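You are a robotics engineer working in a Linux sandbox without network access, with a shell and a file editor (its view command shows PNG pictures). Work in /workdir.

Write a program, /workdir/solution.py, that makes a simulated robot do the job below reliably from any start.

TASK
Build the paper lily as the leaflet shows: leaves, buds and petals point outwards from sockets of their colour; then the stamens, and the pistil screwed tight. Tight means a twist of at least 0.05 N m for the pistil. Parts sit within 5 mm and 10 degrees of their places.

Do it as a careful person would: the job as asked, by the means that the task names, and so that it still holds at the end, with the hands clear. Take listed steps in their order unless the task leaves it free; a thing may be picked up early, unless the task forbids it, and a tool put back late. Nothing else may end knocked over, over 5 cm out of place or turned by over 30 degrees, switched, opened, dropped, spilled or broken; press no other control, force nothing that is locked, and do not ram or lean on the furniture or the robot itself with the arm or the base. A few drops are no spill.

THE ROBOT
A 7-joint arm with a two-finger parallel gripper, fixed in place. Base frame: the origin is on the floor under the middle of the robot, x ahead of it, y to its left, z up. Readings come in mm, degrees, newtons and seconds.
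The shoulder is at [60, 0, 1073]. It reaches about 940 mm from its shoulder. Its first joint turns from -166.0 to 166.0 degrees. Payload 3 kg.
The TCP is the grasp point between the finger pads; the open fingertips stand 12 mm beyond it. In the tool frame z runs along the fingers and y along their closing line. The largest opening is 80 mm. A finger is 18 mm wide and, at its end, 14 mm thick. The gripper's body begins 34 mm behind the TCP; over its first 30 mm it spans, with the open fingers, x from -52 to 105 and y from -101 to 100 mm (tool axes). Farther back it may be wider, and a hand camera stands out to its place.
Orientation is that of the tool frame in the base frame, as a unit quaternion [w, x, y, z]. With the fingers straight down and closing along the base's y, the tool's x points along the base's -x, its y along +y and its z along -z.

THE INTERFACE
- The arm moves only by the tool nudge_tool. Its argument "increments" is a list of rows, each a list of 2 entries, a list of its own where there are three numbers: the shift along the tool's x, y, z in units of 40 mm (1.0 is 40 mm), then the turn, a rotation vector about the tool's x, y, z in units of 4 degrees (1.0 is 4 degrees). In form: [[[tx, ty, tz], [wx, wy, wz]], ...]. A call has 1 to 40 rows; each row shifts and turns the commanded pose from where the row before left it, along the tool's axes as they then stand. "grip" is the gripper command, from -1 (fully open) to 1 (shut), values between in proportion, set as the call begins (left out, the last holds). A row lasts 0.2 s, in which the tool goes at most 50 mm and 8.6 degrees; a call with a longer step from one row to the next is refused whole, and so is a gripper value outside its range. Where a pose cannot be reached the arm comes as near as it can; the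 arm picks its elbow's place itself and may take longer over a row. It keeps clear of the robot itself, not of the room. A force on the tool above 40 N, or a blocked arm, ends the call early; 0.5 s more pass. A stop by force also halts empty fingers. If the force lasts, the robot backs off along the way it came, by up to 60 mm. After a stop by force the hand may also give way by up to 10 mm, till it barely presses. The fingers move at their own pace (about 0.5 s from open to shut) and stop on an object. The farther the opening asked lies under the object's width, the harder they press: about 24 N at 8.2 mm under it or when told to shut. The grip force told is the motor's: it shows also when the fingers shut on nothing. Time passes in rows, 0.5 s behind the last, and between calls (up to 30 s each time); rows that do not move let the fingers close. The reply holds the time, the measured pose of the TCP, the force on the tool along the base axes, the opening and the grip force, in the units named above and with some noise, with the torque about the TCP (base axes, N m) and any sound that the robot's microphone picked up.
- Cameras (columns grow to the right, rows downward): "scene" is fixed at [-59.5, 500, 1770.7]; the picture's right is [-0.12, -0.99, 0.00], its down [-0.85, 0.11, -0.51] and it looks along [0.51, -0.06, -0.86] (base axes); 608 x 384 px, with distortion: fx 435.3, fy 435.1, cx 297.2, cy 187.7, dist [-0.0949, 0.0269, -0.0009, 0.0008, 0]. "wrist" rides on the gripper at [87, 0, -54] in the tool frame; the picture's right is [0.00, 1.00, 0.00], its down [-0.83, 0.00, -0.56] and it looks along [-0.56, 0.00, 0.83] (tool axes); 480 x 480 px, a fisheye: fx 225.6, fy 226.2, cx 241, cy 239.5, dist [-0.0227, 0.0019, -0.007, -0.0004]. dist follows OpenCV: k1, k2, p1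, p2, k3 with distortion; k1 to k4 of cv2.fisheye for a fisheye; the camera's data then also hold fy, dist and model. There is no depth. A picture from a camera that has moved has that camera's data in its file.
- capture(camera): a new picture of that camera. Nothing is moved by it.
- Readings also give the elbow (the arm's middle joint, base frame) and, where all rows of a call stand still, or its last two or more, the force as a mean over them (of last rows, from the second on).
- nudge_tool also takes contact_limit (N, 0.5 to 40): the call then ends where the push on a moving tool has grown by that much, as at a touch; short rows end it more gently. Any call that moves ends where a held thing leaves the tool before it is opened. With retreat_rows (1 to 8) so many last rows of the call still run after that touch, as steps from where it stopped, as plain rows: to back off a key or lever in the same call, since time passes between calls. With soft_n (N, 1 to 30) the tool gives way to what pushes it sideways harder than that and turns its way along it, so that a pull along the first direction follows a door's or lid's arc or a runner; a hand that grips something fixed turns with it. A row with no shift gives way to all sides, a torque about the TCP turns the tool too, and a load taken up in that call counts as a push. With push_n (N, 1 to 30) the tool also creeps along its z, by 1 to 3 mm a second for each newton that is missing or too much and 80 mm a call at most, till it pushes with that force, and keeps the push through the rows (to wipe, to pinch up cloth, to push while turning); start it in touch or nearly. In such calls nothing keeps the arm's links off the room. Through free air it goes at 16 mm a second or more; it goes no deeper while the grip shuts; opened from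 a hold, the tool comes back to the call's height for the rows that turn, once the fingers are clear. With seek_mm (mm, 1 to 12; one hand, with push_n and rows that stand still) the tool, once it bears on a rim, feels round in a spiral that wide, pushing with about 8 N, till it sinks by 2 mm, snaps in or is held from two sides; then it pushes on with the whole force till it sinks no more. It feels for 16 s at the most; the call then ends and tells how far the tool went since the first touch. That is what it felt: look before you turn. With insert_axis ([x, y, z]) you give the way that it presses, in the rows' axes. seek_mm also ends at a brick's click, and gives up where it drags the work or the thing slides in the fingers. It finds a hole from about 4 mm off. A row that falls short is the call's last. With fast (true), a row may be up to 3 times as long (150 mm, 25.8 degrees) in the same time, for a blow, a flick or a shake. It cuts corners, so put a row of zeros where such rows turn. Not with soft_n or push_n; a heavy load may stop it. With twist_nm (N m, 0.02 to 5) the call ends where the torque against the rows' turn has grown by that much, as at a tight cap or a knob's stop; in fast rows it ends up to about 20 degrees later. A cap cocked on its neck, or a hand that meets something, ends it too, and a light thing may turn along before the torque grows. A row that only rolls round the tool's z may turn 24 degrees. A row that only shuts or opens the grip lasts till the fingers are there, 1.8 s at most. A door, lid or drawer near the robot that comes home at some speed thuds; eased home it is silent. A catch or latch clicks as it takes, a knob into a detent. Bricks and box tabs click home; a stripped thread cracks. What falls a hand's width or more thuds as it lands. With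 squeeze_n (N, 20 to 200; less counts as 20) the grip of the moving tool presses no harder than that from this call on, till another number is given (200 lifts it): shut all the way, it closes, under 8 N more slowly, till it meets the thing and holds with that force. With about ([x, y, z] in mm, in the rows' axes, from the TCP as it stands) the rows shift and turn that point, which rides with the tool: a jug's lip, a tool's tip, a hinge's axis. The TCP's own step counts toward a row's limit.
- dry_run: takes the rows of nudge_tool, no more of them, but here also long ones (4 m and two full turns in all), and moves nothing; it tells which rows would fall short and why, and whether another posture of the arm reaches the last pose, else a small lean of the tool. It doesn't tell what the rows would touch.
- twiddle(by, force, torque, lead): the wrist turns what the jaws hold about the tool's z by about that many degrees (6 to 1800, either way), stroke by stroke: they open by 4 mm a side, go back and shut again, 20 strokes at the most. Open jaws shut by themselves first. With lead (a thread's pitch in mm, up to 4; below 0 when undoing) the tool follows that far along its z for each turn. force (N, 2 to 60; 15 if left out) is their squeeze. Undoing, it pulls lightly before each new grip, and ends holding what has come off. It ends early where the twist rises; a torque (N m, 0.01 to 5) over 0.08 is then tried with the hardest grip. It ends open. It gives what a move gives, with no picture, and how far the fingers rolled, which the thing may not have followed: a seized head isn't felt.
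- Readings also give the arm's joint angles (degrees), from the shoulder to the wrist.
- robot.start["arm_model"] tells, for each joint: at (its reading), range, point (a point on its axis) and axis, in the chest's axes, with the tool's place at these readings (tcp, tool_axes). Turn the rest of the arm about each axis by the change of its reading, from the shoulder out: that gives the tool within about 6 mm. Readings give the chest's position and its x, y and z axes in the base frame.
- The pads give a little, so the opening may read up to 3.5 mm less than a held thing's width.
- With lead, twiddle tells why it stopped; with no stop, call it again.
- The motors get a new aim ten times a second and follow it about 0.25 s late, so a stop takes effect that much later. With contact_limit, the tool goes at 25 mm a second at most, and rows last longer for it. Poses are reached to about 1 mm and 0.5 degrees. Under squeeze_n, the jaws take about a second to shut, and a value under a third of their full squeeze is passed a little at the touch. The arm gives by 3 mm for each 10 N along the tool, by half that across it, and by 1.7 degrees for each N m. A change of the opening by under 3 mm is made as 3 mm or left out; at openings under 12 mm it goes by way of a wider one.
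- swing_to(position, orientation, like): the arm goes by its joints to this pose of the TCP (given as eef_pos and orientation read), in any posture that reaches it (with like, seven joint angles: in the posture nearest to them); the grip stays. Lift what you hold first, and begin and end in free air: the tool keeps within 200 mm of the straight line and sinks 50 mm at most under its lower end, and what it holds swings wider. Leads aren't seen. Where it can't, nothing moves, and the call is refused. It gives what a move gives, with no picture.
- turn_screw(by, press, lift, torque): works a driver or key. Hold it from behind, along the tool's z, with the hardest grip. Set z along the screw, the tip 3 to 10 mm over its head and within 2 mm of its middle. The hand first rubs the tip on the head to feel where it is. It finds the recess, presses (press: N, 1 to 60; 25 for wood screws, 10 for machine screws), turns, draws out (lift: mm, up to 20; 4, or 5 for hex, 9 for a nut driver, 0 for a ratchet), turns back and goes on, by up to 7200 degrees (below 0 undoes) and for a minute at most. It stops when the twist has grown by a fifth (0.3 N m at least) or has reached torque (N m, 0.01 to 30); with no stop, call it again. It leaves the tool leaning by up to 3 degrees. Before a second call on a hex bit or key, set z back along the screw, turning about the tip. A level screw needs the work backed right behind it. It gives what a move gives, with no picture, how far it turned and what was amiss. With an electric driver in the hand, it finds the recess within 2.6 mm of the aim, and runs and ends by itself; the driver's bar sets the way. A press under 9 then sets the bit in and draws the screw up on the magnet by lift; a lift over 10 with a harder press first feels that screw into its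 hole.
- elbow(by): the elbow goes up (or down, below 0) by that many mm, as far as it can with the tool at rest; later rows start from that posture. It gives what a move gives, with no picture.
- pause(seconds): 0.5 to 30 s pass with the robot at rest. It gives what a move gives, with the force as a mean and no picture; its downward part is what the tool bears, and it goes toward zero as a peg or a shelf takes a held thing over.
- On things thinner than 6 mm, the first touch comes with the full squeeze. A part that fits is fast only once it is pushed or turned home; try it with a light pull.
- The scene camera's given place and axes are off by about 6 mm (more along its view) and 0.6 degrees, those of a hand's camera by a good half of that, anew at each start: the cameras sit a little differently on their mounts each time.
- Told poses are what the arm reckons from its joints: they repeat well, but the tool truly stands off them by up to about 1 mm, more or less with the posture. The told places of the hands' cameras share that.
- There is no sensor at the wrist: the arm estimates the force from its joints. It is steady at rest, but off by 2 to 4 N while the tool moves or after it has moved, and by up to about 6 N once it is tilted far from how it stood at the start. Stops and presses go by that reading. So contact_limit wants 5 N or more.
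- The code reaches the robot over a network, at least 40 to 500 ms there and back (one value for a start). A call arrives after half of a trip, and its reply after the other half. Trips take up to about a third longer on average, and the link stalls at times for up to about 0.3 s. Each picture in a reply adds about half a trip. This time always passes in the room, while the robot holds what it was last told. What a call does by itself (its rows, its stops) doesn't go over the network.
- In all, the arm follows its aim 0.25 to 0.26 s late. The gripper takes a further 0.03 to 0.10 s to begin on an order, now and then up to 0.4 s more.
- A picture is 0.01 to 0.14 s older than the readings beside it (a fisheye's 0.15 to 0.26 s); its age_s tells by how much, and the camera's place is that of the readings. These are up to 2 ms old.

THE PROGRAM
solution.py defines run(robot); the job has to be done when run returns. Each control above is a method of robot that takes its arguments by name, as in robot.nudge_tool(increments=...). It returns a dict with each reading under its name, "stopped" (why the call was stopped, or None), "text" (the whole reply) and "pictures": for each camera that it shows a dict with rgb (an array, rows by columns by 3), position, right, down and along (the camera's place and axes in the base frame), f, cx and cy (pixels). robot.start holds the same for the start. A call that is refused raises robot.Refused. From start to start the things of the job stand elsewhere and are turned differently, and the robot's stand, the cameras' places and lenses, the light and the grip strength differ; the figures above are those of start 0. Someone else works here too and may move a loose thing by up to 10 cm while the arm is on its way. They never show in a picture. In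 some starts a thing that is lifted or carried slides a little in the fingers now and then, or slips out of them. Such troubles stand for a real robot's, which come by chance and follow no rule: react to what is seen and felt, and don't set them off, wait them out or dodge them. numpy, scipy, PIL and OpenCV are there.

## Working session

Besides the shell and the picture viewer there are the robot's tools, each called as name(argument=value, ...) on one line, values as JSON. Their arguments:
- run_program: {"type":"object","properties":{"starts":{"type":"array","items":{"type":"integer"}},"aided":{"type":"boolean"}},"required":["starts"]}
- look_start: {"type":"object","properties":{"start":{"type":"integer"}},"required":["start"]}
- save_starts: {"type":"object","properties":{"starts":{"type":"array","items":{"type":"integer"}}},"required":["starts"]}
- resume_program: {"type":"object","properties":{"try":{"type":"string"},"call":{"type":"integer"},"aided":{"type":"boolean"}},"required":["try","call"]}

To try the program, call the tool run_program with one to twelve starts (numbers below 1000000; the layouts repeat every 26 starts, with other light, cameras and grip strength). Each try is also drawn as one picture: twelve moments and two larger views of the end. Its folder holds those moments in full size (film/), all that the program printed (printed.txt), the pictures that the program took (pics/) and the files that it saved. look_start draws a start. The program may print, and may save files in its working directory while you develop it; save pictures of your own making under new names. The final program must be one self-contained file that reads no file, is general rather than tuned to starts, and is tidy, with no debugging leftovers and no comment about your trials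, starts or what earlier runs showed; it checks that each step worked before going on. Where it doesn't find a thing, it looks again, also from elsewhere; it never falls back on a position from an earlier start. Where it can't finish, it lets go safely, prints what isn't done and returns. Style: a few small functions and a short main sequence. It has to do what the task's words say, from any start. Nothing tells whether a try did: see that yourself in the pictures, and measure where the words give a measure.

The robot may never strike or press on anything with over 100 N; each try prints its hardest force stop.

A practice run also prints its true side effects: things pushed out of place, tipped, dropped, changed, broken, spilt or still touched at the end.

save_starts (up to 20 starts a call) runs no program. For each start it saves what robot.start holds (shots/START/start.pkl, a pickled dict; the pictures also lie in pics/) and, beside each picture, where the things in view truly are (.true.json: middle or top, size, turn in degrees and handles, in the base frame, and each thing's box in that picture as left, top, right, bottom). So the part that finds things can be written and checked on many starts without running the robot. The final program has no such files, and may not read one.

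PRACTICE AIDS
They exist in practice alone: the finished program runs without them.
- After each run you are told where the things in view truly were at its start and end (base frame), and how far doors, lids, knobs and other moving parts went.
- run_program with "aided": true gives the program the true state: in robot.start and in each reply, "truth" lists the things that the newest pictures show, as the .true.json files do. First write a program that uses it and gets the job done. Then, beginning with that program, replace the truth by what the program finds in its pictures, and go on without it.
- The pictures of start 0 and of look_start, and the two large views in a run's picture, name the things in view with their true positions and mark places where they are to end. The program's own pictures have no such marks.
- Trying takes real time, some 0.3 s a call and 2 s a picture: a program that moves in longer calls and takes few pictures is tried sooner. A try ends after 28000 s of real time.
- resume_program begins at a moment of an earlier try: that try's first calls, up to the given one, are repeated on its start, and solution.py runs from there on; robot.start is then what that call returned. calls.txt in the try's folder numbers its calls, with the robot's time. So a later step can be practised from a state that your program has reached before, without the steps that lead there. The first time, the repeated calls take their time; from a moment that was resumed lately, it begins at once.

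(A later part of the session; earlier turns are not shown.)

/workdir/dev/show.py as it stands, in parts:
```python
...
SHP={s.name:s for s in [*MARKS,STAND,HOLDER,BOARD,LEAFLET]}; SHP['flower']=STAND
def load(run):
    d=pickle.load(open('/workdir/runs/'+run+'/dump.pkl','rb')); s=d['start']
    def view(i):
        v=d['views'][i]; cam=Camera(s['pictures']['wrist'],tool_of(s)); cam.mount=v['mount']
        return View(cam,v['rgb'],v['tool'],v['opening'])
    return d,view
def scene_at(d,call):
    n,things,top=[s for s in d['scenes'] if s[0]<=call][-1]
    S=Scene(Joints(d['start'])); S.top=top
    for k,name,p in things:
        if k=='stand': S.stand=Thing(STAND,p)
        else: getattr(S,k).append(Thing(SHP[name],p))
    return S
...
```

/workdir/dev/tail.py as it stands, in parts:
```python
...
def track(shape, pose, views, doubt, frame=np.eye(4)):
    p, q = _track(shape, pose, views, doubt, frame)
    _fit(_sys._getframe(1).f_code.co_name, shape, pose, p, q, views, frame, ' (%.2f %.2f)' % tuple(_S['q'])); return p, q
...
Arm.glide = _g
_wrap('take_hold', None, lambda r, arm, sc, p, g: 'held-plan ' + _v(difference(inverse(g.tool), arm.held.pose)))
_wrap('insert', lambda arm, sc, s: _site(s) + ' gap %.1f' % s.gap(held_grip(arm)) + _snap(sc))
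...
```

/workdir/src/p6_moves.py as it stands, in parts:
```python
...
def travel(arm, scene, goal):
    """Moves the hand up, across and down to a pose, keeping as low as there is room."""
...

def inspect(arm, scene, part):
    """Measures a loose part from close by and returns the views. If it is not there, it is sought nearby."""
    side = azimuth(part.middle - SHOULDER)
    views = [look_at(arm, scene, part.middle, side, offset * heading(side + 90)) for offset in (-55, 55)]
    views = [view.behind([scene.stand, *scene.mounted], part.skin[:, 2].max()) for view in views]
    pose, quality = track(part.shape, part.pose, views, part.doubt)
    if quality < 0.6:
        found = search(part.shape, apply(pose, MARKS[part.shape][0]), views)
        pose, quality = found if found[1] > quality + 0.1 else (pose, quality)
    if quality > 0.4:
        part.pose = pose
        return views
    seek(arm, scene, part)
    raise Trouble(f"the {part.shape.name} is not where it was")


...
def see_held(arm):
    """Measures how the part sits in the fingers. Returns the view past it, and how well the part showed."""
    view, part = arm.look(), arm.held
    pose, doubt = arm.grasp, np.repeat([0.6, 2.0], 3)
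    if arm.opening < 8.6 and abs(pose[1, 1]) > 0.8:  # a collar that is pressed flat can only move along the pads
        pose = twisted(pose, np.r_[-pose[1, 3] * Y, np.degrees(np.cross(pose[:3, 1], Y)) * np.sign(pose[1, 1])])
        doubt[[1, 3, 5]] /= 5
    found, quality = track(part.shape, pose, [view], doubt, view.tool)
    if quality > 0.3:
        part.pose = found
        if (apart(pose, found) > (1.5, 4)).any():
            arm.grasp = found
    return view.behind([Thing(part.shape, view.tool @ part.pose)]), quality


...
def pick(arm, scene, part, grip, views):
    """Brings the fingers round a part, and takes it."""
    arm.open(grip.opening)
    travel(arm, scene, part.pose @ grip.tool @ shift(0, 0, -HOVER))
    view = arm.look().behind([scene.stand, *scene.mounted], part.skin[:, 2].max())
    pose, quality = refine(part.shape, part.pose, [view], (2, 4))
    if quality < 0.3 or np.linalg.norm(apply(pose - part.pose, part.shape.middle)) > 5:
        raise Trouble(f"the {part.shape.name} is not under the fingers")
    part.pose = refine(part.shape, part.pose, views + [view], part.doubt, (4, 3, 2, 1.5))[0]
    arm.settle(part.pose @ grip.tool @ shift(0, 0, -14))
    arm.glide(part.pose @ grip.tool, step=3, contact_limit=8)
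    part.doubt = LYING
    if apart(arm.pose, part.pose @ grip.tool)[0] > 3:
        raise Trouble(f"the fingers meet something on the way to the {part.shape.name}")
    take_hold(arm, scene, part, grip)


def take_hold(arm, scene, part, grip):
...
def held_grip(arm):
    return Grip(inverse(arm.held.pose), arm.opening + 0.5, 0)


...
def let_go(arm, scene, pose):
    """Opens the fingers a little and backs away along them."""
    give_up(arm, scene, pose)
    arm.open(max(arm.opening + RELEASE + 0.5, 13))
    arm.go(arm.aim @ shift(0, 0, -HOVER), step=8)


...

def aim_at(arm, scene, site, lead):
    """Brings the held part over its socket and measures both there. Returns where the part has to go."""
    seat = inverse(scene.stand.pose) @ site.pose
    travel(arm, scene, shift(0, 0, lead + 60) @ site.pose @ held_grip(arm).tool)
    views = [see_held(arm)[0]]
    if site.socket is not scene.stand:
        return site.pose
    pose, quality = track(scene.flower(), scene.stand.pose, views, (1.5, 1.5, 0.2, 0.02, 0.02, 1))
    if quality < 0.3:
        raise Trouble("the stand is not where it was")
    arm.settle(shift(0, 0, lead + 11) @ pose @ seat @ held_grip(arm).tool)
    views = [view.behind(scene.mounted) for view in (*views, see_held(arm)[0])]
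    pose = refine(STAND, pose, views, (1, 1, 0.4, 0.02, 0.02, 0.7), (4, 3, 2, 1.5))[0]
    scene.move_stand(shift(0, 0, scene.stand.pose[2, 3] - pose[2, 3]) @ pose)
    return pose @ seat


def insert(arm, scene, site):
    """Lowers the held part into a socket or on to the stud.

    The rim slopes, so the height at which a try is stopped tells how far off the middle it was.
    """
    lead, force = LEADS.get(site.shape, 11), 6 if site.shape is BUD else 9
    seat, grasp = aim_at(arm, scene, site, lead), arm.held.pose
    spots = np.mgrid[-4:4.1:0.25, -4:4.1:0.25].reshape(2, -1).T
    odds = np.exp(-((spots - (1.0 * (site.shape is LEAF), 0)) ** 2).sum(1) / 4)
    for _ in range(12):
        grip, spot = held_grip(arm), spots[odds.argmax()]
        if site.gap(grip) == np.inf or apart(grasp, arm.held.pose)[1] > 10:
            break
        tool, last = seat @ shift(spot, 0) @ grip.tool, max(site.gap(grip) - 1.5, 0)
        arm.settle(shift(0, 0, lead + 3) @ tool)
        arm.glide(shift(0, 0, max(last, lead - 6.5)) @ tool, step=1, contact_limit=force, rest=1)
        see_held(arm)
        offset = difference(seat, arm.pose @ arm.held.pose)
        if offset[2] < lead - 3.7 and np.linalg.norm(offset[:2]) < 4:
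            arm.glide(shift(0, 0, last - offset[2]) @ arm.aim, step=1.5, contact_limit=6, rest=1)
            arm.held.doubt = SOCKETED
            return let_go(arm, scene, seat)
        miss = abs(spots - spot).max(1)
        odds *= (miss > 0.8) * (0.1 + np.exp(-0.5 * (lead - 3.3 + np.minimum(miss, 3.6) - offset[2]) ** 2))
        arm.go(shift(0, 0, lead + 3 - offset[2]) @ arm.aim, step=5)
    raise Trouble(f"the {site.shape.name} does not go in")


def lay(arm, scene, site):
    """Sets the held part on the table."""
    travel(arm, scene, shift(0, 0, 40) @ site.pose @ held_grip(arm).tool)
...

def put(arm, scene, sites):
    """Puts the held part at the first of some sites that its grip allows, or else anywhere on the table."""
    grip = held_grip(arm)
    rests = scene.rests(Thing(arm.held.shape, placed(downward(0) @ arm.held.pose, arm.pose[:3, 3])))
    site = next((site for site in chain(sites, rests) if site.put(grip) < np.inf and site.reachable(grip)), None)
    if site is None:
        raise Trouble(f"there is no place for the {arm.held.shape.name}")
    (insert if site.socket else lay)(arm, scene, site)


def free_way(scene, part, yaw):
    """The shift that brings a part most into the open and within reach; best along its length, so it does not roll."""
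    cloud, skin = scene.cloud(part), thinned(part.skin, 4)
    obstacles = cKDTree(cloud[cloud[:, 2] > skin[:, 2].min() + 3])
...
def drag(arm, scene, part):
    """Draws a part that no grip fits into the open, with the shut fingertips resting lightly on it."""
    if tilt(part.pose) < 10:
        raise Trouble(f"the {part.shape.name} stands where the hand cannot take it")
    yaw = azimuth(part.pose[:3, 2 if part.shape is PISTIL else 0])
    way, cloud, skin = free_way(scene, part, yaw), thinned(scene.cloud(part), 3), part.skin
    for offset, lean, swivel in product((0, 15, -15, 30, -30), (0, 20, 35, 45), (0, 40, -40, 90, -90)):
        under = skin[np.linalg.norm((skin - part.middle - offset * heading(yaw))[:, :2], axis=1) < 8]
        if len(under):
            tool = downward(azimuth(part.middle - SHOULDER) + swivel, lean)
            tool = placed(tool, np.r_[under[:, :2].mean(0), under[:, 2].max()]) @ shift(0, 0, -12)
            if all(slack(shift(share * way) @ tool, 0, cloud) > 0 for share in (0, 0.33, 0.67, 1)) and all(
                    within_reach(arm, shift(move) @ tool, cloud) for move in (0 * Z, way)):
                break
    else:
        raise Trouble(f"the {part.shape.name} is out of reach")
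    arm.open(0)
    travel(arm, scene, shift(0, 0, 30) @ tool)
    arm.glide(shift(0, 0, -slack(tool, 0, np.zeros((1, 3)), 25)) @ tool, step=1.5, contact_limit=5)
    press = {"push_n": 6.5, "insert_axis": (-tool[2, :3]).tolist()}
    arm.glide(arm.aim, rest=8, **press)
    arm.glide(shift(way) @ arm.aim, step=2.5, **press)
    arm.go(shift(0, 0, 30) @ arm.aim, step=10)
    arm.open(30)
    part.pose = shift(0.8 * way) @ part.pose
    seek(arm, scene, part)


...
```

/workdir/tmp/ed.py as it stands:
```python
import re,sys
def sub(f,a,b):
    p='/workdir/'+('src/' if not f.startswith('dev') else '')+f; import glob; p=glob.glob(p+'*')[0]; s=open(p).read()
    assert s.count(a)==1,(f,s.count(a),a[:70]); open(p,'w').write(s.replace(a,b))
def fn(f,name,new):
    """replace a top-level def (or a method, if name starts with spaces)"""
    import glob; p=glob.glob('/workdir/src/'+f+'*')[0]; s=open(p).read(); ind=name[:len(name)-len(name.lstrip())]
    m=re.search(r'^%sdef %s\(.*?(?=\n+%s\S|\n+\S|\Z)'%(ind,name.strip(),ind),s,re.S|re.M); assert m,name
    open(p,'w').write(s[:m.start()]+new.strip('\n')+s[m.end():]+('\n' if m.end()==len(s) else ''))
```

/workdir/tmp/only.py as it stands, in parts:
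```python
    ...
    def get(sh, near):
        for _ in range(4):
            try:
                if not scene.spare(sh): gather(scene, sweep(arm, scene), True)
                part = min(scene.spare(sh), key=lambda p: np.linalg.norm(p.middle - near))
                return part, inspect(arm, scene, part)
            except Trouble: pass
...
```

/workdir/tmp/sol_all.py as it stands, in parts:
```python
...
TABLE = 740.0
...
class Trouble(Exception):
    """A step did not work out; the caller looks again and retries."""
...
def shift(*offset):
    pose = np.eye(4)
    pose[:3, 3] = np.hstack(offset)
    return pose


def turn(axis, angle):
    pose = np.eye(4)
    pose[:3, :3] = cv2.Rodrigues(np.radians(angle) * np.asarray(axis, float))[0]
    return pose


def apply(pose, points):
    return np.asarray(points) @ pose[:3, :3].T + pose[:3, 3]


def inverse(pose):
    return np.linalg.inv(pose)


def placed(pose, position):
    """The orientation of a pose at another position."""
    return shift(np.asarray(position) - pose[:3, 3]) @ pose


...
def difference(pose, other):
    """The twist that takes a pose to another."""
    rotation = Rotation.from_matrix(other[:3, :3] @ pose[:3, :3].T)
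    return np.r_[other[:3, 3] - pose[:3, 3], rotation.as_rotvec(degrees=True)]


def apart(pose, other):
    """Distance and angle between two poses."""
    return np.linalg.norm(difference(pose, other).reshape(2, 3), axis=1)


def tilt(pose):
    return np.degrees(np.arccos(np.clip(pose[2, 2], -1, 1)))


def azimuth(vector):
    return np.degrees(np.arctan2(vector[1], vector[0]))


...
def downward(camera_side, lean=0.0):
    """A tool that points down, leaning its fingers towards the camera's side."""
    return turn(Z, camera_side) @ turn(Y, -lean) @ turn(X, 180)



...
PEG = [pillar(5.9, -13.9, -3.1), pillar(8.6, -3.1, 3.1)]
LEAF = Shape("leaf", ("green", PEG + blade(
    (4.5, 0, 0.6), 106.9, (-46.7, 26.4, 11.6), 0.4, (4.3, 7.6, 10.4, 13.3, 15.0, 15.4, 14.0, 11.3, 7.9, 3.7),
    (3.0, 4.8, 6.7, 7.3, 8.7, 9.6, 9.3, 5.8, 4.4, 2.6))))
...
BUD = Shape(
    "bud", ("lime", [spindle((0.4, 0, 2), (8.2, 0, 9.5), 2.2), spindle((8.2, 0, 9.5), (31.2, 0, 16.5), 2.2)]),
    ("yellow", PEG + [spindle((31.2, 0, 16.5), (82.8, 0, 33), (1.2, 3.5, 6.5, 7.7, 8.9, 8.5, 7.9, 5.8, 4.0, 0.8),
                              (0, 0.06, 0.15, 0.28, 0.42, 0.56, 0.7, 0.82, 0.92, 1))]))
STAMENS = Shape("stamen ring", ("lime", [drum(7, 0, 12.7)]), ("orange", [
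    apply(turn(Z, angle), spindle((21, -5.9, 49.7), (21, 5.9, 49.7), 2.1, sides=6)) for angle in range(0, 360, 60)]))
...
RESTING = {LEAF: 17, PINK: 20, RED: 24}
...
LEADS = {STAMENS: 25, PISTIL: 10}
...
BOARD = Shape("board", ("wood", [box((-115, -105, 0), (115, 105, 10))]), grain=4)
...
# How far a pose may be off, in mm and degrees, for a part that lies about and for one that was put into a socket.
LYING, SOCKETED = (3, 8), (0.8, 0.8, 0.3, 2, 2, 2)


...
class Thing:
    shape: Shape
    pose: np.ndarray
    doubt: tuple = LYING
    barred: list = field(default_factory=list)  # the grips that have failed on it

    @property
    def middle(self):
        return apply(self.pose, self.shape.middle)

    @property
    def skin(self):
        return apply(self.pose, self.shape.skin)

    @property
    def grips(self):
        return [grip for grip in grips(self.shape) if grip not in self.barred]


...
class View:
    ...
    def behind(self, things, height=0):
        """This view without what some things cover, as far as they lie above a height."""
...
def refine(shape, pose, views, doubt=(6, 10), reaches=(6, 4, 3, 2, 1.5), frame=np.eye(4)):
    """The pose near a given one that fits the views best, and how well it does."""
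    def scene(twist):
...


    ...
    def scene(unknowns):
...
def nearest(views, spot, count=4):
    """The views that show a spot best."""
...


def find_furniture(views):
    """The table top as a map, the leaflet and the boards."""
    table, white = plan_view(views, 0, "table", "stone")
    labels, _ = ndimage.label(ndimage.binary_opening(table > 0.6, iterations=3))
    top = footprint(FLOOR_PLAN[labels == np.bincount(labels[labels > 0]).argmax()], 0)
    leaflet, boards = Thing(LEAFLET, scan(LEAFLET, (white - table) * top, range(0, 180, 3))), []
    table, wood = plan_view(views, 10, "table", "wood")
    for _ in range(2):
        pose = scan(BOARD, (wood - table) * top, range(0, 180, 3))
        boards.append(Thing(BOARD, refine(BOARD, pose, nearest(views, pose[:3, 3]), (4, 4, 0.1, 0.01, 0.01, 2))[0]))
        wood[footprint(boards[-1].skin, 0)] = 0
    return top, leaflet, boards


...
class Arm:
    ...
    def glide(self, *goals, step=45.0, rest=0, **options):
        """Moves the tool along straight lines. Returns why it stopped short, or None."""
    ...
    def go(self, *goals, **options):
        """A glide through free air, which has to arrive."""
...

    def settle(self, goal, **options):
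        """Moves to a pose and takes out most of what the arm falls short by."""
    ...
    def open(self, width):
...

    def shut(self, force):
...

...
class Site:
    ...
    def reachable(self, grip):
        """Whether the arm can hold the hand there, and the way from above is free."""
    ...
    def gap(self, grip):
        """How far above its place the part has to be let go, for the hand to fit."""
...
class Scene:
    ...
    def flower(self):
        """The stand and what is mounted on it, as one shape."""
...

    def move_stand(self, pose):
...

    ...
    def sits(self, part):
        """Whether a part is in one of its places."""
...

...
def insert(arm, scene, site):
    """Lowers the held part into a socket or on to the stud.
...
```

View /workdir/runs/034_start31/film.png

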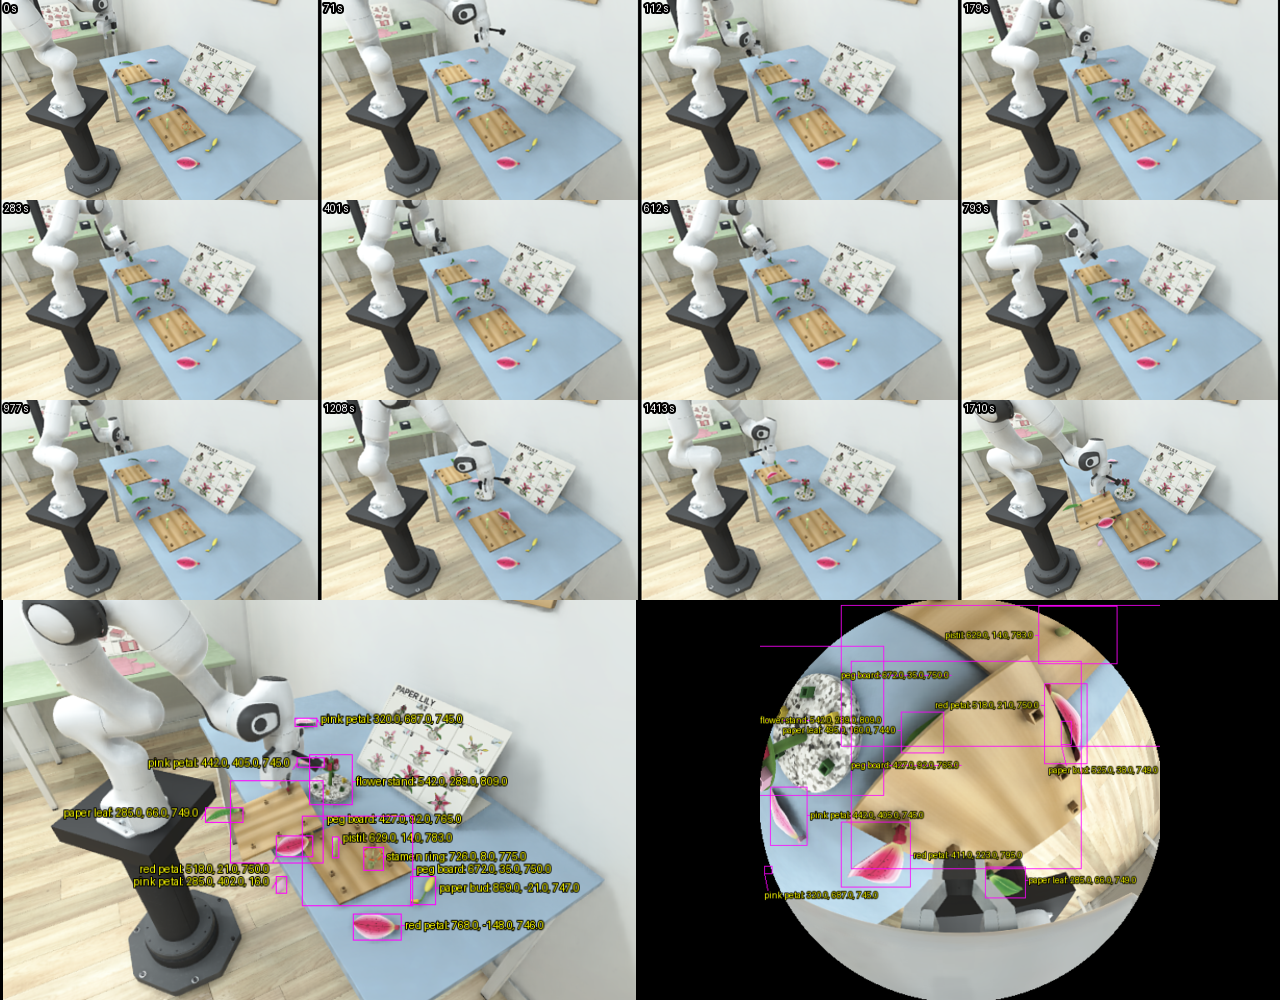

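```bash
cd /workdir; W=200 ./lg 034_start31 900 935 | head -30; tail -n +900 runs/034_start31/calls.txt | head -24 | cut -c1-170; cat > tmp/t5.py <<'EOF'
import re,glob
for run in sorted(glob.glob('runs/034*')):
    for l in open(run+'/log.txt'):
        if 'check_holder' in l: print(run[-2:], ' '.join(l.split()[i] for i in (0,5,7,9,10)),end=' | ')
EOF
python3 tmp/t5.py
```

```text
c900 f175 inspect red petal v 167 168 q 0.80 (0.80 0.81) d 0.8 0.6 0.2 -1.0 3.5 1.2
c900 inspect -> red petal 344.1 452.1 764.0 46.4 3.2 1.8 r574 low 9.8
c900 RESULT 42/12 [r-26l0o H g0.4] 2/24
c900 carry 9.8 r0l-18i table1(94.2 578.3 833.0 -0.0 61.0 180.0) gap 8.1
c905 f176 pick red petal v 169 q 0.62 d 0.6 -0.0 0.6 -1.1 -0.4 -0.5
c905 f177 pick red petal v 167 168 169 q 0.74 d 0.2 -0.1 0.2 -0.2 0.0 0.2
c909 sq25 op 8.0 g24 F -0.4 -0.5 0.2 
c913 f178 see_held red petal v 170 q 0.59 (0.59 0.63) d 0.0 0.0 -0.1 0.0 -2.3 -0.2
c913 take_hold -> held-plan 0.3 0.0 0.1 0.0 -2.3 -0.2
c913 lay table1(-50.0 605.7 753.9 0.0 24.0 0.0)
c918 f179 see_held red petal v 171 q 0.46 (0.04 0.46) d -3.9 -0.1 -4.9 -1.4 -9.3 -1.8
c919 SHORT 2.1 0.8 9.7 0.5 0.3 -0.3 z 37.4 F 2.8 -7.3 18.0 st 535 [102 39 -4 109 37 35 70] clock: 1688.3|eef_pos: [-55.0, 607.1, 777.4]|orientation: [-0.155, 0.017, 0.988, -0.009]|contact_force: [2.8,
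c919 TROUBLE the arm fell short
c919 free_hand 
c920 SHORT -1.3 0.0 -9.3 -0.5 -0.4 0.1 z 58.1 F -1.2 0.4 -2.1 st 528 [103 36 -5 110 35 37 72] clock: 1690.0|eef_pos: [-56.3, 607.1, 798.1]|orientation: [-0.151, 0.017, 0.988, -0.013]|contact_force: [-
c920 lay table1(-50.0 605.7 753.9 0.0 24.0 0.0)
c924 f180 see_held red petal v 172 q 0.12 (0.12 0.21) d 0.1 -0.0 0.1 0.1 0.2 -0.0
c925 SHORT 0.9 0.1 8.9 0.1 0.4 0.3 z 36.6 F 1.2 -7.7 19.7 st 535 [102 39 -3 109 36 36 71] clock: 1696.0|eef_pos: [-56.2, 606.4, 776.6]|orientation: [-0.156, 0.012, 0.988, -0.013]|contact_force: [1.2, 
c925 TROUBLE the arm fell short
c926 SHORT -1.6 -0.1 -9.1 -0.5 -0.2 -0.0 z 109.2 F -1.2 0.4 -2.1 st 525 [104 30 -7 111 32 42 75] clock: 1697.7|eef_pos: [-57.8, 606.3, 849.2]|orientation: [-0.154, 0.013, 0.988, -0.017]|contact_force:
c926 TROUBLE the arm fell short
c928 TROUBLE the red petal slipped out of the fingers
c929 TROUBLE the red petal slipped out of the fingers
c930 TROUBLE the red petal slipped out of the fingers
c930 Traceback (most recent call last):
900 1656.4 s capture
901 1658.7 s nudge_tool
902 1664.5 s nudge_tool
903 1666.0 s nudge_tool
904 1667.0 s nudge_tool
905 1667.3 s capture
906 1669.2 s nudge_tool
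907 1670.7 s nudge_tool
908 1672.5 s nudge_tool
909 1673.9 s nudge_tool
910 1675.8 s nudge_tool
911 1677.1 s nudge_tool
912 1678.1 s nudge_tool
913 1678.4 s capture
914 1679.9 s nudge_tool
915 1683.4 s nudge_tool
916 1684.7 s nudge_tool
917 1685.7 s nudge_tool
918 1686.1 s capture
919 1688.3 s nudge_tool
920 1690.0 s nudge_tool
921 1691.2 s nudge_tool
922 1692.2 s nudge_tool
923 1693.3 s nudge_tool
31 c85 21 0.36 -0.7 -1.8 | 31 c151 33 0.34 0.3 -0.2 | 31 c221 45 0.32 -0.6 0.9 | 31 c245 49 0.35 0.2 -0.1 | 31 c267 53 0.34 -0.2 -0.1 | 31 c290 57 0.33 0.4 0.1 | 31 c355 69 0.34 0.1 0.1 | 31 c404 78 0.26 -3.5 -3.2 | 31 c428 82 0.23 -0.1 -0.3 | 31 c545 105 0.34 -1.4 -0.0 | 31 c584 112 0.36 -0.1 0.2 | 31 c633 121 0.42 -0.6 -0.8 | 31 c703 133 0.14 1.0 -1.6 | 31 c717 136 0.31 -0.9 -3.8 | 31 c790 148 0.23 -3.2 -3.0 | 31 c868 162 0.35 -3.6 -2.3 | 33 c85 21 0.36 -0.4 -1.6 | 33 c160 34 0.36 0.6 1.2 | 33 c346 68 0.07 1.1 1.4 | 33 c358 71 0.01 -0.4 -0.2 | 33 c370 74 0.01 0.5 -0.1 | 33 c382 77 0.01 -0.1 0.0 | 33 c401 82 0.40 -2.0 0.8 | 33 c470 94 0.09 0.8 -2.4 | 33 c482 97 0.00 -0.2 0.2 | 33 c494 100 0.39 0.0 -0.3 | 33 c563 112 0.39 -0.4 0.4 | 33 c633 124 0.41 0.7 0.3 | 33 c755 147 0.40 0.2 -0.4 | 33 c828 161 0.38 -1.2 0.1 | 33 c908 174 0.40 1.1 -1.7 | 33 c966 185 0.13 0.2 2.8 | 33 c979 188 0.36 -1.5 -1.9 | 
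```

```bash
cd /workdir; cat > tmp/t6.py <<'EOF'
import sys,glob,collections; sys.path.insert(0,'/workdir/dev')
from show import *
R=collections.defaultdict(list)
for run in sorted(glob.glob('runs/03[0-4]*')):
    try: d,_=load(run[5:])
    except Exception: continue
    for name,p0,p,vs,q,who in d['fits']:
        if who=='pick' and len(vs)==3 and name in('leaf','pink petal','red petal'):
            y,pi,r=Rotation.from_matrix(p[:3,:3]).as_euler('ZYX',degrees=True); low=apply(p,np.vstack(PEG))[:,2].min()-TABLE
            bl=apply(p,np.vstack(SHP[name].pieces[2:]))[:,2].min()-TABLE
            if low<7: R[name[:4],'up' if abs(r)<12 else 'down' if abs(r)>150 else '+' if r>0 else '-'].append((low,bl,r,pi,q))
for k in sorted(R):
    a=np.array(R[k]); print(k,len(a),'peg low',np.percentile(a[:,0],[0,10,50,90,100]).round(1),'blade low',np.percentile(a[:,1],[10,50,90]).round(1),'roll',np.percentile(a[:,2],[10,50,90]).round(),'pitch',np.median(a[:,3]).round(),'q',np.median(a[:,4]).round(2))
EOF
./py tmp/t6.py; ./lg 034_start31 205 300 "f[0-9]|sq|cl8" | head -24
```

```text
('leaf', '+') 15 peg low [-1.9 -0.6  0.   0.8  5.1] blade low [0.1 0.8 1.3] roll [58. 58. 60.] pitch 9.0 q 0.66
('leaf', '-') 20 peg low [-2.3 -1.  -0.4  0.2  0.5] blade low [-0.5  0.4  1.9] roll [-52. -52. -51.] pitch 11.0 q 0.7
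('leaf', 'down') 26 peg low [1.9 2.1 2.3 2.9 3.4] blade low [-1.4 -1.  -0.6] roll [177. 177. 178.] pitch -16.0 q 0.91
('leaf', 'up') 30 peg low [-1.3 -0.4  0.3  0.8  1.5] blade low [-0.8 -0.1  8.2] roll [-1. -0.  0.] pitch 17.0 q 0.92
('pink', '+') 8 peg low [-2.1 -1.6 -0.9 -0.4 -0.2] blade low [ 0.1  1.1 10. ] roll [32. 39. 40.] pitch 15.0 q 0.76
('pink', '-') 30 peg low [-1.9 -1.5 -0.7  0.   0.3] blade low [-0.8  0.7  1.3] roll [-40. -40. -39.] pitch 16.0 q 0.85
('pink', 'down') 45 peg low [2.2 2.4 2.5 3.  3.3] blade low [-0.1  0.1  0.3] roll [178. 179. 179.] pitch -20.0 q 0.87
('pink', 'up') 16 peg low [-0.5 -0.2  0.5  1.   1.8] blade low [1.  1.3 1.8] roll [-0.  0.  1.] pitch 20.0 q 0.89
('red ', '+') 19 peg low [-1.8 -1.4 -0.7 -0.2 -0.1] blade low [-0.5  0.3  0.9] roll [43. 43. 44.] pitch 19.0 q 0.66
('red ', '-') 98 peg low [-3.4 -2.4 -1.1 -0.5 -0.1] blade low [-2.8 -0.5  0.6] roll [-44. -44. -43.] pitch 19.0 q 0.79
('red ', 'down') 23 peg low [2.8 3.2 3.4 3.5 3.9] blade low [-1.  -0.6 -0.5] roll [178. 178. 178.] pitch -29.0 q 0.82
('red ', 'up') 10 peg low [-1.4 -0.5 -0.2  0.3  1.2] blade low [0.3 1.1 9.8] roll [-1. -0.  0.] pitch 24.0 q 0.74
c205 f50 see_held leaf v 42 q 0.68 (0.68 0.73) d 0.1 0.0 -0.1 0.2 -0.2 -0.1
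c217 f51 inspect leaf v 43 44 q 0.59 (0.24 0.59) d -0.3 1.4 -0.8 -25.9 54.5 -11.4
c217 f52 search leaf v 43 44 q 0.63 d 16.3 -55.0 -3.0 25.5 65.4 105.4
c221 f53 check_holder holder v 45 q 0.32 d -0.6 0.9 -0.0 0.0 0.0 0.0
c227 f54 pick leaf v 46 q 0.66 d -0.6 -0.9 -4.4 2.0 -2.6 -0.1
c227 f55 pick leaf v 43 44 46 q 0.62 d -0.4 -0.8 -3.9 2.6 -1.0 -0.4
c231 sq25 op 0.0 g19 F 0.4 2.8 5.6 
c241 f56 inspect leaf v 47 48 q 0.61 (0.50 0.61) d -11.9 -2.4 3.5 -2.2 1.6 -12.0
c245 f57 check_holder holder v 49 q 0.35 d 0.2 -0.1 -0.0 -0.0 -0.0 0.0
c250 f58 pick leaf v 50 q 0.93 d -0.4 -1.4 -3.1 1.4 -2.7 -0.4
c250 f59 pick leaf v 47 48 50 q 0.72 d -1.0 -0.9 -4.0 2.0 -2.7 -0.6
c254 sq25 op 0.0 g18 F -1.5 2.5 1.5 
c263 f60 inspect leaf v 51 52 q 0.63 (0.11 0.63) d -18.8 10.2 2.8 -1.3 2.4 -5.5
c267 f61 check_holder holder v 53 q 0.34 d -0.2 -0.1 -0.0 -0.0 -0.0 0.0
c272 f62 pick leaf v 54 q 0.68 d -1.0 -0.0 -2.9 0.9 -1.8 -0.3
c272 f63 pick leaf v 51 52 54 q 0.64 d -0.7 -0.3 -2.2 1.1 -1.5 -0.4
c277 sq25 op 0.0 g19 F -0.4 2.4 5.0 stopped in row 1: the force on the tool passed its limit at 40 N (the readings are from af
c286 f64 inspect leaf v 55 56 q 0.58 (0.05 0.58) d -9.4 0.3 0.8 2.9 2.8 3.4
c286 f65 search leaf v 55 56 q 0.65 d 1.3 -56.5 -4.1 33.4 60.4 92.6
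c290 f66 check_holder holder v 57 q 0.33 d 0.4 0.1 -0.0 -0.0 -0.0 -0.0
c295 f67 pick leaf v 58 q 0.64 d -0.9 -0.8 -2.1 -1.4 -3.0 -0.0
c295 f68 pick leaf v 55 56 58 q 0.60 d -0.5 -0.3 -1.4 -2.0 -2.6 0.4
c300 sq25 op 10.1 g24 F 0.1 1.5 0.9 
```

```bash
cd /workdir; ./lg 034_start31 345 400 "carry|insert|see_held|cl[0-9]|let_go|inspect ->|sq" ; ./lg 034_start31 535 580 "carry|insert|see_held|cl[0-9]|let_go|inspect ->|sq|TROU"; ./lg 034_start33 900 965 "carry|insert|see_held|cl[0-9]|let_go|inspect ->|sq"; ./lg 034_start31 0 900 "let_go off|insert" | grep -A1 insert | grep let_go | cut -d' ' -f4- | tr '\n' '|';  ./lg 034_start33 0 1100 "let_go off|insert" | grep -A1 insert | grep let_go | cut -d' ' -f4- | tr '\n' '|'
```

```text
c351 inspect -> leaf 171.7 612.3 752.0 116.9 9.4 -52.9 r654 low 0.9
c351 carry 7.2 r30l-6o holde(240.0 559.1 763.9 135.1 0.0 -0.0) gap 4.4
c364 sq25 op 10.1 g24 F -0.5 -0.1 0.6 
c368 f81 see_held leaf v 71 q 0.69 (0.69 0.69) d 0.2 -0.0 0.2 0.7 -0.5 0.1
c368 insert holde(240.1 559.2 763.9 135.1 0.0 -0.0) gap 3.7
c373 f82 see_held leaf v 72 q 0.70 (0.70 0.70) d 0.0 -0.0 0.0 0.3 -0.1 0.3
c377 cl9 op 10.0 g24 F -1.4 1.9 1.3 stopped in row 10
c379 f83 see_held leaf v 73 q 0.69 (0.69 0.69) d 0.1 -0.1 0.1 0.6 -0.2 0.4
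c382 cl9 op 10.0 g24 F -2.0 1.5 0.7 stopped in row 9
c384 f84 see_held leaf v 74 q 0.70 (0.70 0.71) d 0.2 -0.1 0.0 0.8 -0.3 0.4
c387 cl9 op 8.0 g24 F -1.7 0.9 2.4 stopped in row 9
c389 f85 see_held leaf v 75 q 0.84 (0.76 0.84) d -0.9 -0.0 2.7 1.8 -2.1 -0.1
c390 cl6 op 8.0 g24 F -1.4 1.3 2.2 stopped in row 3
c390 let_go off 0.7 -1.2 5.9 29.0 1.5 1.5
c400 inspect -> leaf 238.5 551.2 775.5 137.0 12.1 74.4 r611 low 14.1
c400 carry 8.3 r-35l0o holde(240.1 559.2 763.9 135.1 0.0 -0.0) gap 4.2
c541 inspect -> leaf 123.8 666.5 748.6 -13.6 9.2 -52.0 r674 low -2.6
c541 carry 9.3 r40l0o holde(236.5 555.6 763.9 135.1 0.0 -0.0) gap 4.7
c553 sq25 op 10.1 g24 F -1.1 0.5 3.1 
c557 f116 see_held leaf v 107 q 0.49 (0.49 0.50) d 0.3 -0.3 -0.5 -1.8 2.7 1.0
c557 insert holde(235.0 555.6 763.9 135.1 0.0 -0.0) gap 6.3
c561 f117 see_held leaf v 108 q 0.51 (0.51 0.59) d -0.1 -0.1 -0.0 -0.6 0.8 0.4
c561 TROUBLE the leaf does not go in
c567 f118 see_held leaf v 109 q 0.50 (0.50 0.52) d -0.0 -0.1 -0.0 -0.5 0.8 0.3
c571 let_go off 0.2 -0.1 -0.0 0.2 0.2 0.1
c580 inspect -> leaf -49.2 598.7 749.8 -4.0 9.5 -52.6 r608 low -1.4
c580 carry 8.9 r35l-6o holde(235.0 555.6 763.9 135.1 0.0 -0.0) gap 4.9
c904 inspect -> pink petal 432.6 283.1 752.7 118.9 16.2 -39.8 r466 low -0.1
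c904 carry 5.4 r26l0i holde(710.6 24.8 763.8 45.1 0.0 -0.0) gap 1.4
c916 sq25 op 9.9 g23 F 0.0 -2.9 1.6 
c920 f178 see_held pink petal v 176 q 0.80 (0.80 0.87) d -0.3 -0.1 -0.3 0.3 -0.3 -1.4
c920 insert holde(711.7 23.1 763.8 45.1 0.0 -0.0) gap 0.0
c925 f179 see_held pink petal v 177 q 0.87 (0.87 0.89) d 0.0 -0.2 0.1 -0.2 -0.4 0.1
c929 cl9 op 9.9 g23 F -0.3 -2.0 0.9 stopped in row 9
c931 f180 see_held pink petal v 178 q 0.86 (0.86 0.82) d 0.2 -0.2 0.2 -0.9 0.6 1.2
c934 cl9 op 9.9 g23 F -1.0 0.5 -0.1 stopped in row 9
c936 f181 see_held pink petal v 179 q 0.58 (0.58 0.64) d 0.0 -0.2 0.1 -1.8 -0.5 0.6
c939 cl9 op 9.7 g23 F -0.6 -0.9 1.1 stopped in row 6
c941 f182 see_held pink petal v 180 q 0.72 (0.72 0.71) d -0.1 0.0 -0.2 -2.3 0.3 1.3
c945 cl9 op 9.4 g22 F 1.8 -2.3 1.7 stopped in row 9
c947 f183 see_held pink petal v 181 q 0.68 (0.68 0.64) d 0.4 0.1 0.4 -4.4 0.3 4.3
c950 cl9 op 8.4 g21 F 0.6 0.8 0.1 stopped in row 11
c952 f184 see_held pink petal v 182 q 0.52 (0.32 0.52) d -1.1 -0.0 0.1 -0.7 -15.8 1.1
c953 cl6 op 8.4 g21 F 0.1 0.6 0.5 stopped in row 4
c953 let_go off 0.4 -1.7 6.3 22.8 -15.4 -0.9
c962 inspect -> pink petal 717.0 21.6 769.4 45.8 21.7 28.3 r694 low 10.9
c962 carry 1.3 r0l-6i holde(711.7 23.1 763.8 45.1 0.0 -0.0) gap 0.0
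0.8 -0.1 3.0 -0.2 -0.3 -0.2|1.1 -0.1 1.1 0.3 -0.1 -0.3|0.6 0.3 3.7 -0.0 -0.2 0.3|0.7 -1.2 5.9 29.0 1.5 1.5|0.9 0.7 4.9 0.4 -0.4 -0.1|0.2 -0.1 -0.0 0.2 0.2 0.1|0.3 -0.4 5.0 0.7 0.1 -0.1|-0.6 -0.1 2.2 0.8 -0.1 0.7|1.1 -0.5 6.2 -11.6 -15.7 -5.1|-0.0 -1.1 2.4 -0.1 -0.4 -0.4|0.1 0.4 4.1 -0.3 0.5 -0.8|0.4 -0.9 4.1 0.2 0.3 -0.4|2.9 0.9 2.3 11.8 -20.1 1.0|0.2 -0.3 2.1 0.4 0.5 1.4|-0.1 0.4 2.1 0.4 -0.0 0.2|2.2 0.4 2.1 8.9 -11.2 6.4|-0.1 0.0 1.8 0.1 0.3 -0.0|0.2 0.4 1.3 0.2 -0.1 0.5|-1.1 -0.2 1.6 0.6 0.5 0.1|0.4 -1.7 6.3 22.8 -15.4 -0.9|-1.4 0.1 6.7 -0.1 0.3 -0.3|
```

```bash
cd /workdir; cat > tmp/t7.py <<'EOF'
import sys,glob,collections; sys.path.insert(0,'/workdir/dev')
from show import *
for run in ['034_start31','034_start33','030_start26','030_start35']:
    d,view=load(run); F=d['fits']; txt=''
    for i,(name,p0,p,vs,q,who) in enumerate(F[:-1]):
        if who=='pick' and len(vs)==3 and tilt(p)<10 and p[2,3]<768 and F[i+1][5]=='see_held' and name not in ('pistil','stamen ring'):
            S=scene_at(d,d['views'][vs[2]]['call']); b=min([t for t in S.furniture if t.shape is BOARD],key=lambda t:apart(t.pose,p)[0])
            D=(3,3,.1,.01,.01,1)
            p1,q1=refine(BOARD,b.pose,[view(vs[2]).behind([Thing(SHP[name],p)])],D); p2,q2=refine(BOARD,p1,[view(F[i+1][3][0]).behind([Thing(SHP[name],F[i+1][2])])],D)
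            txt+=' | c%d %.2f %.2f d%.1f'%(d['views'][vs[2]]['call'],q1,q2,apart(p1,p2)[0])
    print(run,txt)
EOF
./py tmp/t7.py
```

```text
034_start31  | c122 0.77 0.74 d3.6 | c192 0.63 0.67 d3.9 | c328 0.73 0.75 d3.7 | c467 0.90 0.88 d0.2 | c672 0.51 0.53 d2.0 | c760 0.91 0.85 d0.1 | c838 0.76 0.73 d0.6 | c905 0.89 0.01 d0.5
034_start33  | c131 0.71 0.71 d0.2 | c196 0.70 0.13 d4.2 | c226 0.03 0.03 d1.0 | c440 0.66 0.63 d1.7 | c534 0.29 0.34 d5.6 | c603 0.57 0.64 d0.6 | c672 0.81 0.80 d0.7 | c875 0.73 0.68 d0.4
030_start26  | c199 0.73 0.74 d0.3
030_start35  | c636 0.71 0.73 d0.6
```

```bash
cd /workdir; cat > tmp/e.py <<'EOF'
from ed import *
sub('p1','''    @property
    def grips(self):''','''    @property
    def plugged(self):
        """Whether it stands with its peg in a socket."""
        return self.shape not in LEADS and tilt(self.pose) < 10

    @property
    def grips(self):''')
sub('p6','''    if quality > 0.4:
        part.pose = pose
        return views
''','''    if quality > 0.4:
        part.pose = settled(pose) if part.shape in RESTING else pose
        return views
''')
sub('p6','''def inspect(arm, scene, part):''','''def settled(pose):
    """A part's pose with the peg's end on the table or on a board, if it is nearly there."""
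    height = apply(pose, PEG[0])[:, 2].min() - TABLE
    return shift(0, 0, round(height, -1) - height) @ pose if height < 15 and pose[2, 2] > 0 else pose


def inspect(arm, scene, part):''')
sub('p6','''part.shape.middle)) > 5:''','''part.shape.middle)) > 7:''')
sub('p6','''    take_hold(arm, scene, part, grip)

''','''    take_hold(arm, scene, part, grip, view)

''')
fn('p6','take_hold','''
def take_hold(arm, scene, part, grip, before):
    """Shuts the fingers on a part, lifts it and looks at how it sits."""
    arm.shut(20 if part.shape in (BUD, STAMENS) else 25)
    if abs(arm.opening - grip.width) > 4:
        arm.open(grip.opening + 4)
        raise Trouble(f"the fingers missed the {part.shape.name}")
    scene.loose.remove(part)
    arm.held, place, plugged = part, part.pose, part.plugged
    arm.grasp = part.pose = inverse(arm.pose) @ place
    if plugged:  # a peg that leans in its socket would jam
        peg = place @ shift(-8 * Z)
        arm.go(placed(turn(Z, azimuth(peg[:3, 0])), peg[:3, 3]) @ inverse(peg) @ arm.aim, step=1.5, rest=1)
    arm.go(shift(0, 0, 20) @ arm.aim, step=3 if plugged else 5)
    arm.go(shift(0, 0, 20) @ arm.aim, step=15)
    after, quality = see_held(arm)
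    if plugged and place[2, 3] < TABLE + 30 and not board_stayed(scene, before, after):
        arm.glide(shift(0, 0, -40) @ arm.aim, step=2)
        let_go(arm, scene, place)
        raise Trouble(f"the {part.shape.name} sticks in its holder")
    if quality < 0.3:
        raise Trouble(f"the {part.shape.name} sits badly in the fingers")
    arm.grasp = part.pose


def board_stayed(scene, before, after):
    """Whether the board under the hand shows in its place in the second of two views, too."""
    board = min(scene.furniture[1:3], key=lambda board: apart(board.pose, after.tool)[0])
    first, second = (refine(BOARD, board.pose, [view], FLAT)[1] for view in (before, after))
    return second > 0.35 * first
''')
sub('p1','''LYING, SOCKETED = (3, 8), (0.8, 0.8, 0.3, 2, 2, 2)''','''LYING, SOCKETED = (3, 8), (0.8, 0.8, 0.3, 2, 2, 2)
FLAT = (4, 4, 0.1, 0.01, 0.01, 2)  # and for a thing that stands flat''')
sub('p2','nearest(views, pose[:3, 3]), (4, 4, 0.1, 0.01, 0.01, 2))','nearest(views, pose[:3, 3]), FLAT)')
sub('p6','abs(pose[1, 1]) > 0.8:','abs(pose[1, 1]) > 0.7:')
fn('p6','aim_at','''
def aim_at(arm, scene, site, lead):
    """Brings the held part over its socket and measures both there. Returns where the part has to go."""
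    base = site.socket
    pose, seat = base.pose, inverse(base.pose) @ site.pose
    travel(arm, scene, shift(0, 0, lead + 60) @ site.pose @ held_grip(arm).tool)
    views = [see_held(arm)[0]]
    if base is scene.stand:
        pose, quality = track(scene.flower(), pose, views, (1.5, 1.5, 0.2, 0.02, 0.02, 1))
        if quality < 0.3:
            raise Trouble("the stand is not where it was")
    arm.settle(shift(0, 0, lead + 11) @ pose @ seat @ held_grip(arm).tool)
    views = [view.behind(scene.mounted) for view in (*views, see_held(arm)[0])]
    pose = refine(base.shape, pose, views, (1, 1, 0.4, 0.02, 0.02, 0.7), (4, 3, 2, 1.5))[0]
    if base is scene.stand:
        scene.move_stand(shift(0, 0, base.pose[2, 3] - pose[2, 3]) @ pose)
    return pose @ seat
''')
fn('p6','insert','''
def insert(arm, scene, site):
    """Lowers the held part into a socket or on to the stud, and lets it go if it went in.

    The rim slopes, so the height at which a try is stopped tells how far off the middle it was.
    """
    lead = LEADS.get(site.shape, 11)
    seat, grasp, width = aim_at(arm, scene, site, lead), arm.held.pose, arm.opening
    force = 9 if site.shape in LEADS or width < 9 else 6.5
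    spots = np.mgrid[-4:4.1:0.25, -4:4.1:0.25].reshape(2, -1).T
    odds = np.exp(-((spots - (1.0 * (site.shape is LEAF and site.socket is scene.stand), 0)) ** 2).sum(1) / 4)
    for _ in range(12):
        grip, spot = held_grip(arm), spots[odds.argmax()]
        if site.gap(grip) == np.inf or apart(grasp, arm.held.pose)[1] > 10:
            break
        tool, last = seat @ shift(spot, 0) @ grip.tool, max(site.gap(grip) - 1.5, 0)
        arm.settle(shift(0, 0, lead + 3) @ tool)
        arm.glide(shift(0, 0, max(last, lead - 6.5)) @ tool, step=1, contact_limit=force, rest=1)
        see_held(arm)
        offset = difference(seat, arm.pose @ arm.held.pose)
        if offset[2] < lead - 3.7 and np.linalg.norm(offset[:2]) < 4 and abs(arm.opening - width) < 1:
            arm.glide(shift(0, 0, last - offset[2]) @ arm.aim, step=1.5, contact_limit=6, rest=1)
            arm.held.doubt = SOCKETED
            return let_go(arm, scene, seat)
        miss = abs(spots - spot).max(1)
        odds *= (miss > 0.8) * (0.1 + np.exp(-0.5 * (lead - 3.3 + np.minimum(miss, 3.6) - offset[2]) ** 2))
        arm.go(shift(0, 0, lead + 3 - offset[2]) @ arm.aim, step=5)
    arm.go(shift(0, 0, 25) @ arm.aim, step=8)
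    see_held(arm)
''')
fn('p6','put','''
def put(arm, scene, sites):
    """Puts the held part at the first of some sites that takes it, or else anywhere on the table."""
    rests = scene.rests(Thing(arm.held.shape, placed(downward(0) @ arm.held.pose, arm.pose[:3, 3])))
    grip = held_grip(arm)
    for site in chain(sites, rests):
        if site.put(grip) < np.inf and site.reachable(grip):
            (insert if site.socket else lay)(arm, scene, site)
            if not arm.held:
                return
            grip = held_grip(arm)
    raise Trouble(f"there is no place for the {arm.held.shape.name}")
''')
sub('p6','''    if tilt(part.pose) < 10:
        raise''','''    if tilt(part.pose) < 10:
        raise''')
sub('dev/tail.py',"lambda r, arm, sc, p, g: 'held-plan","lambda r, arm, sc, p, g, v: 'held-plan")
EOF
cd tmp && python3 e.py && cd .. && ./mk; grep -n "def put" -A16 src/p6_moves.py | head -20;  ./sm 030_start30 200 1100 | head -90
```

```text
1764 solution.py
323:def put(arm, scene, sites):
324-    """Puts the held part at the first of some sites that takes it, or else anywhere on the table."""
325-    rests = scene.rests(Thing(arm.held.shape, placed(downward(0) @ arm.held.pose, arm.pose[:3, 3])))
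326-    grip = held_grip(arm)
327-    for site in chain(sites, rests):
328-        if site.put(grip) < np.inf and site.reachable(grip):
329-            (insert if site.socket else lay)(arm, scene, site)
330-            if not arm.held:
331-                return
332-            grip = held_grip(arm)
333-    raise Trouble(f"there is no place for the {arm.held.shape.name}")
334-
335-
336-def free_way(scene, part, yaw):
337-    """The shift that brings a part most into the open and within reach; best along its length, so it does not roll."""
338-    cloud, skin = scene.cloud(part), thinned(part.skin, 4)
339-    obstacles = cKDTree(cloud[cloud[:, 2] > skin[:, 2].min() + 3])
c211 cl9 op 8.1 g23 F -0.6 0.8 -0.1 stopped in row 10
c219 let_go off -0.1 0.1 2.2 -0.3 0.3 -0.2
c221 leaf m1 cpu161
c229 @leaf 676 316 776 -33 3.1 0.3 r716 low 22
c229 leaf m2 cpu161
c237 @leaf 290 669 755 133 16 0 r732 low 0
c237 carry 2.5 r0l18i socket(637 390 776 87 0 0) gap 3.7
c250 held-plan 0 0 -0.4 -0.1 -0.7 0
c250 insert socket(637 390 776 87 0 0) gap 3.5
c266 let_go off 0.1 0.7 2.0 0.1 0.4 0
c268 leaf m2 cpu162
c276 @leaf 638 390 776 86 2.2 -0.7 r727 low 22
c276 bud m3 cpu163
c284 @bud 663 275 746 -78 -8.2 97 r638 low 1.5
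c284 carry 16 r-100l15i socket(620 352 855 147 0 0) gap 0
c298 held-plan 0.2 0.4 0 0.6 0.4 0.4
c298 insert socket(620 352 855 147 0 0) gap 0
c311 cl6 op 16 g18 F -2.0 -5.3 -0.1 stopped in row 9
c318 cl6 op 16 g18 F -1.1 -4.6 0 stopped in row 9
c323 cl6 op 16 g18 F -1.0 -4.4 0.7 stopped in row 6
c328 cl6 op 16 g18 F -0.6 -3.7 -0.2 stopped in row 6
c335 cl6 op 16 g18 F 0.4 -4.5 0 stopped in row 9
c341 cl6 op 16 g18 F 0.1 -5.6 -1.4 stopped in row 11
c344 cl6 op 16 g18 F -0.6 -4.5 -0.2 stopped in row 4
c344 let_go off -1.4 -2.1 6.3 -0.6 -1.0 -0.3
c346 bud m3 cpu166
c354 @bud 619 352 856 146 3.4 -0.2 r645 low 102
c354 carry 6.4 r-0l48o socket(595 368 776 146 0 0) gap 0
c367 held-plan -0.6 -0.1 -0.5 0.2 -0.2 -0.2
c367 insert socket(595 368 776 146 0 0) gap 0.2
c380 cl6 op 8.1 g23 F -0.1 -2.9 0.1 stopped in row 5
c387 cl6 op 8.1 g23 F 0 -2.8 -0.1 stopped in row 4
c393 cl6 op 8.1 g23 F -0.3 -3.2 -0.5 stopped in row 6
c399 cl6 op 8.1 g23 F -0.3 -1.5 0.2 stopped in row 6
c404 cl6 op 8.1 g23 F 0 -1.2 0.2 stopped in row 6
c413 let_go off 1.5 -0.5 1.7 0.2 -0.3 0.1
c415 bud m3 cpu171
c423 @bud 606 361 777 146 45 -2.1 r640 low -0.2
c423 carry 16 r10l0o socket(596 367 776 147 0 0) gap 0
c436 held-plan 0 0.4 -2.2 -7.7 -0.1 0.5
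c436 insert socket(596 367 776 147 0 0) gap 0
c446 cl6 op 16 g19 F -2.7 1.5 0.7 stopped in row 6
c449 TROUBLE the bud does not go in
c450 lay table6(368 641 753 0 0.6 -30)
c455 let_go off 0.5 0.7 -0.3 -0.3 0 -0.2
c470 bud m3 cpu175
c477 @bud 568 53 744 -46 1.5 75 r523 low -1.7
c477 carry 18 r-80l0i socket(636 363 849 87 0 0) gap 0
c487 cl8 op 31 g0 F 0.9 -2.0 0.5 stopped in row 5
c487 TROUBLE the fingers meet something on the way to the bud
c501 bud m3 cpu178
c508 @bud 568 53 745 -45 -0.5 80 r523 low -0.2
c508 carry 19 r-80l-15i socket(617 332 849 -152 0 0) gap 0
c515 cl8 op 31 g0 F -1.1 -1.5 -1.1 stopped in row 5
c515 TROUBLE the fingers meet something on the way to the bud
c530 bud m3 cpu180
c537 @bud 568 53 744 -45 -0.5 80 r523 low -0.5
c537 carry none
c537 drag 
c537 free_way -> -24 54 0
c541 cl5 op 0 g5 F -0.6 -2.0 1.2 stopped in row 21
c558 bud m3 cpu182
c565 @bud 551 92 740 -53 11 31 r511 low -13
c565 carry none
c565 drag 
c565 free_way -> -8.5 28 0
c570 cl5 op 0 g24 F -1.8 -0.8 -0.3 stopped in row 20
c588 bud m3 cpu184
c595 @bud 550 99 745 -46 -8.7 99 r508 low 0.2
c595 carry 52 r-100l-30o table7(253 722 745 0 -8.7 99) gap 0
c609 held-plan -0.5 0.5 -0.3 0.1 1.0 -0.5
c609 lay table7(253 722 745 0 -8.7 99)
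c615 let_go off 2.9 1.2 2.1 0.5 -0.1 -0.1
c617 bud m3 cpu185
c624 @bud 254 726 750 -5.4 5.1 79 r742 low 0.9
c624 carry 17 r-80l0i socket(636 363 849 87 0 0) gap 0
c633 TROUBLE the fingers meet something on the way to the bud
c647 bud m3 cpu188
c670 TROUBLE the bud is not where it was
c684 bud m3 cpu190
c692 @bud 368 671 744 44 -9.6 100 r769 low -0.6
c692 carry 18 r-100l0i socket(636 363 849 87 0 0) gap 0
c707 held-plan 0 -0.4 -0.3 1.9 -0.2 -0.5
c707 insert socket(636 363 849 87 0 0) gap 0
c723 let_go off 0.2 0.4 0.2 -0.2 0.7 -0.3
c725 bud m3 cpu193
c732 @bud 636 364 850 87 2.5 1.7 r705 low 95
c732 carry 8.8 r-50l15i socket(595 368 776 146 0 0) gap 0
c744 held-plan 0.1 0.7 1.0 1.1 -1.0 1.1
c744 insert socket(595 368 776 146 0 0) gap 0
```

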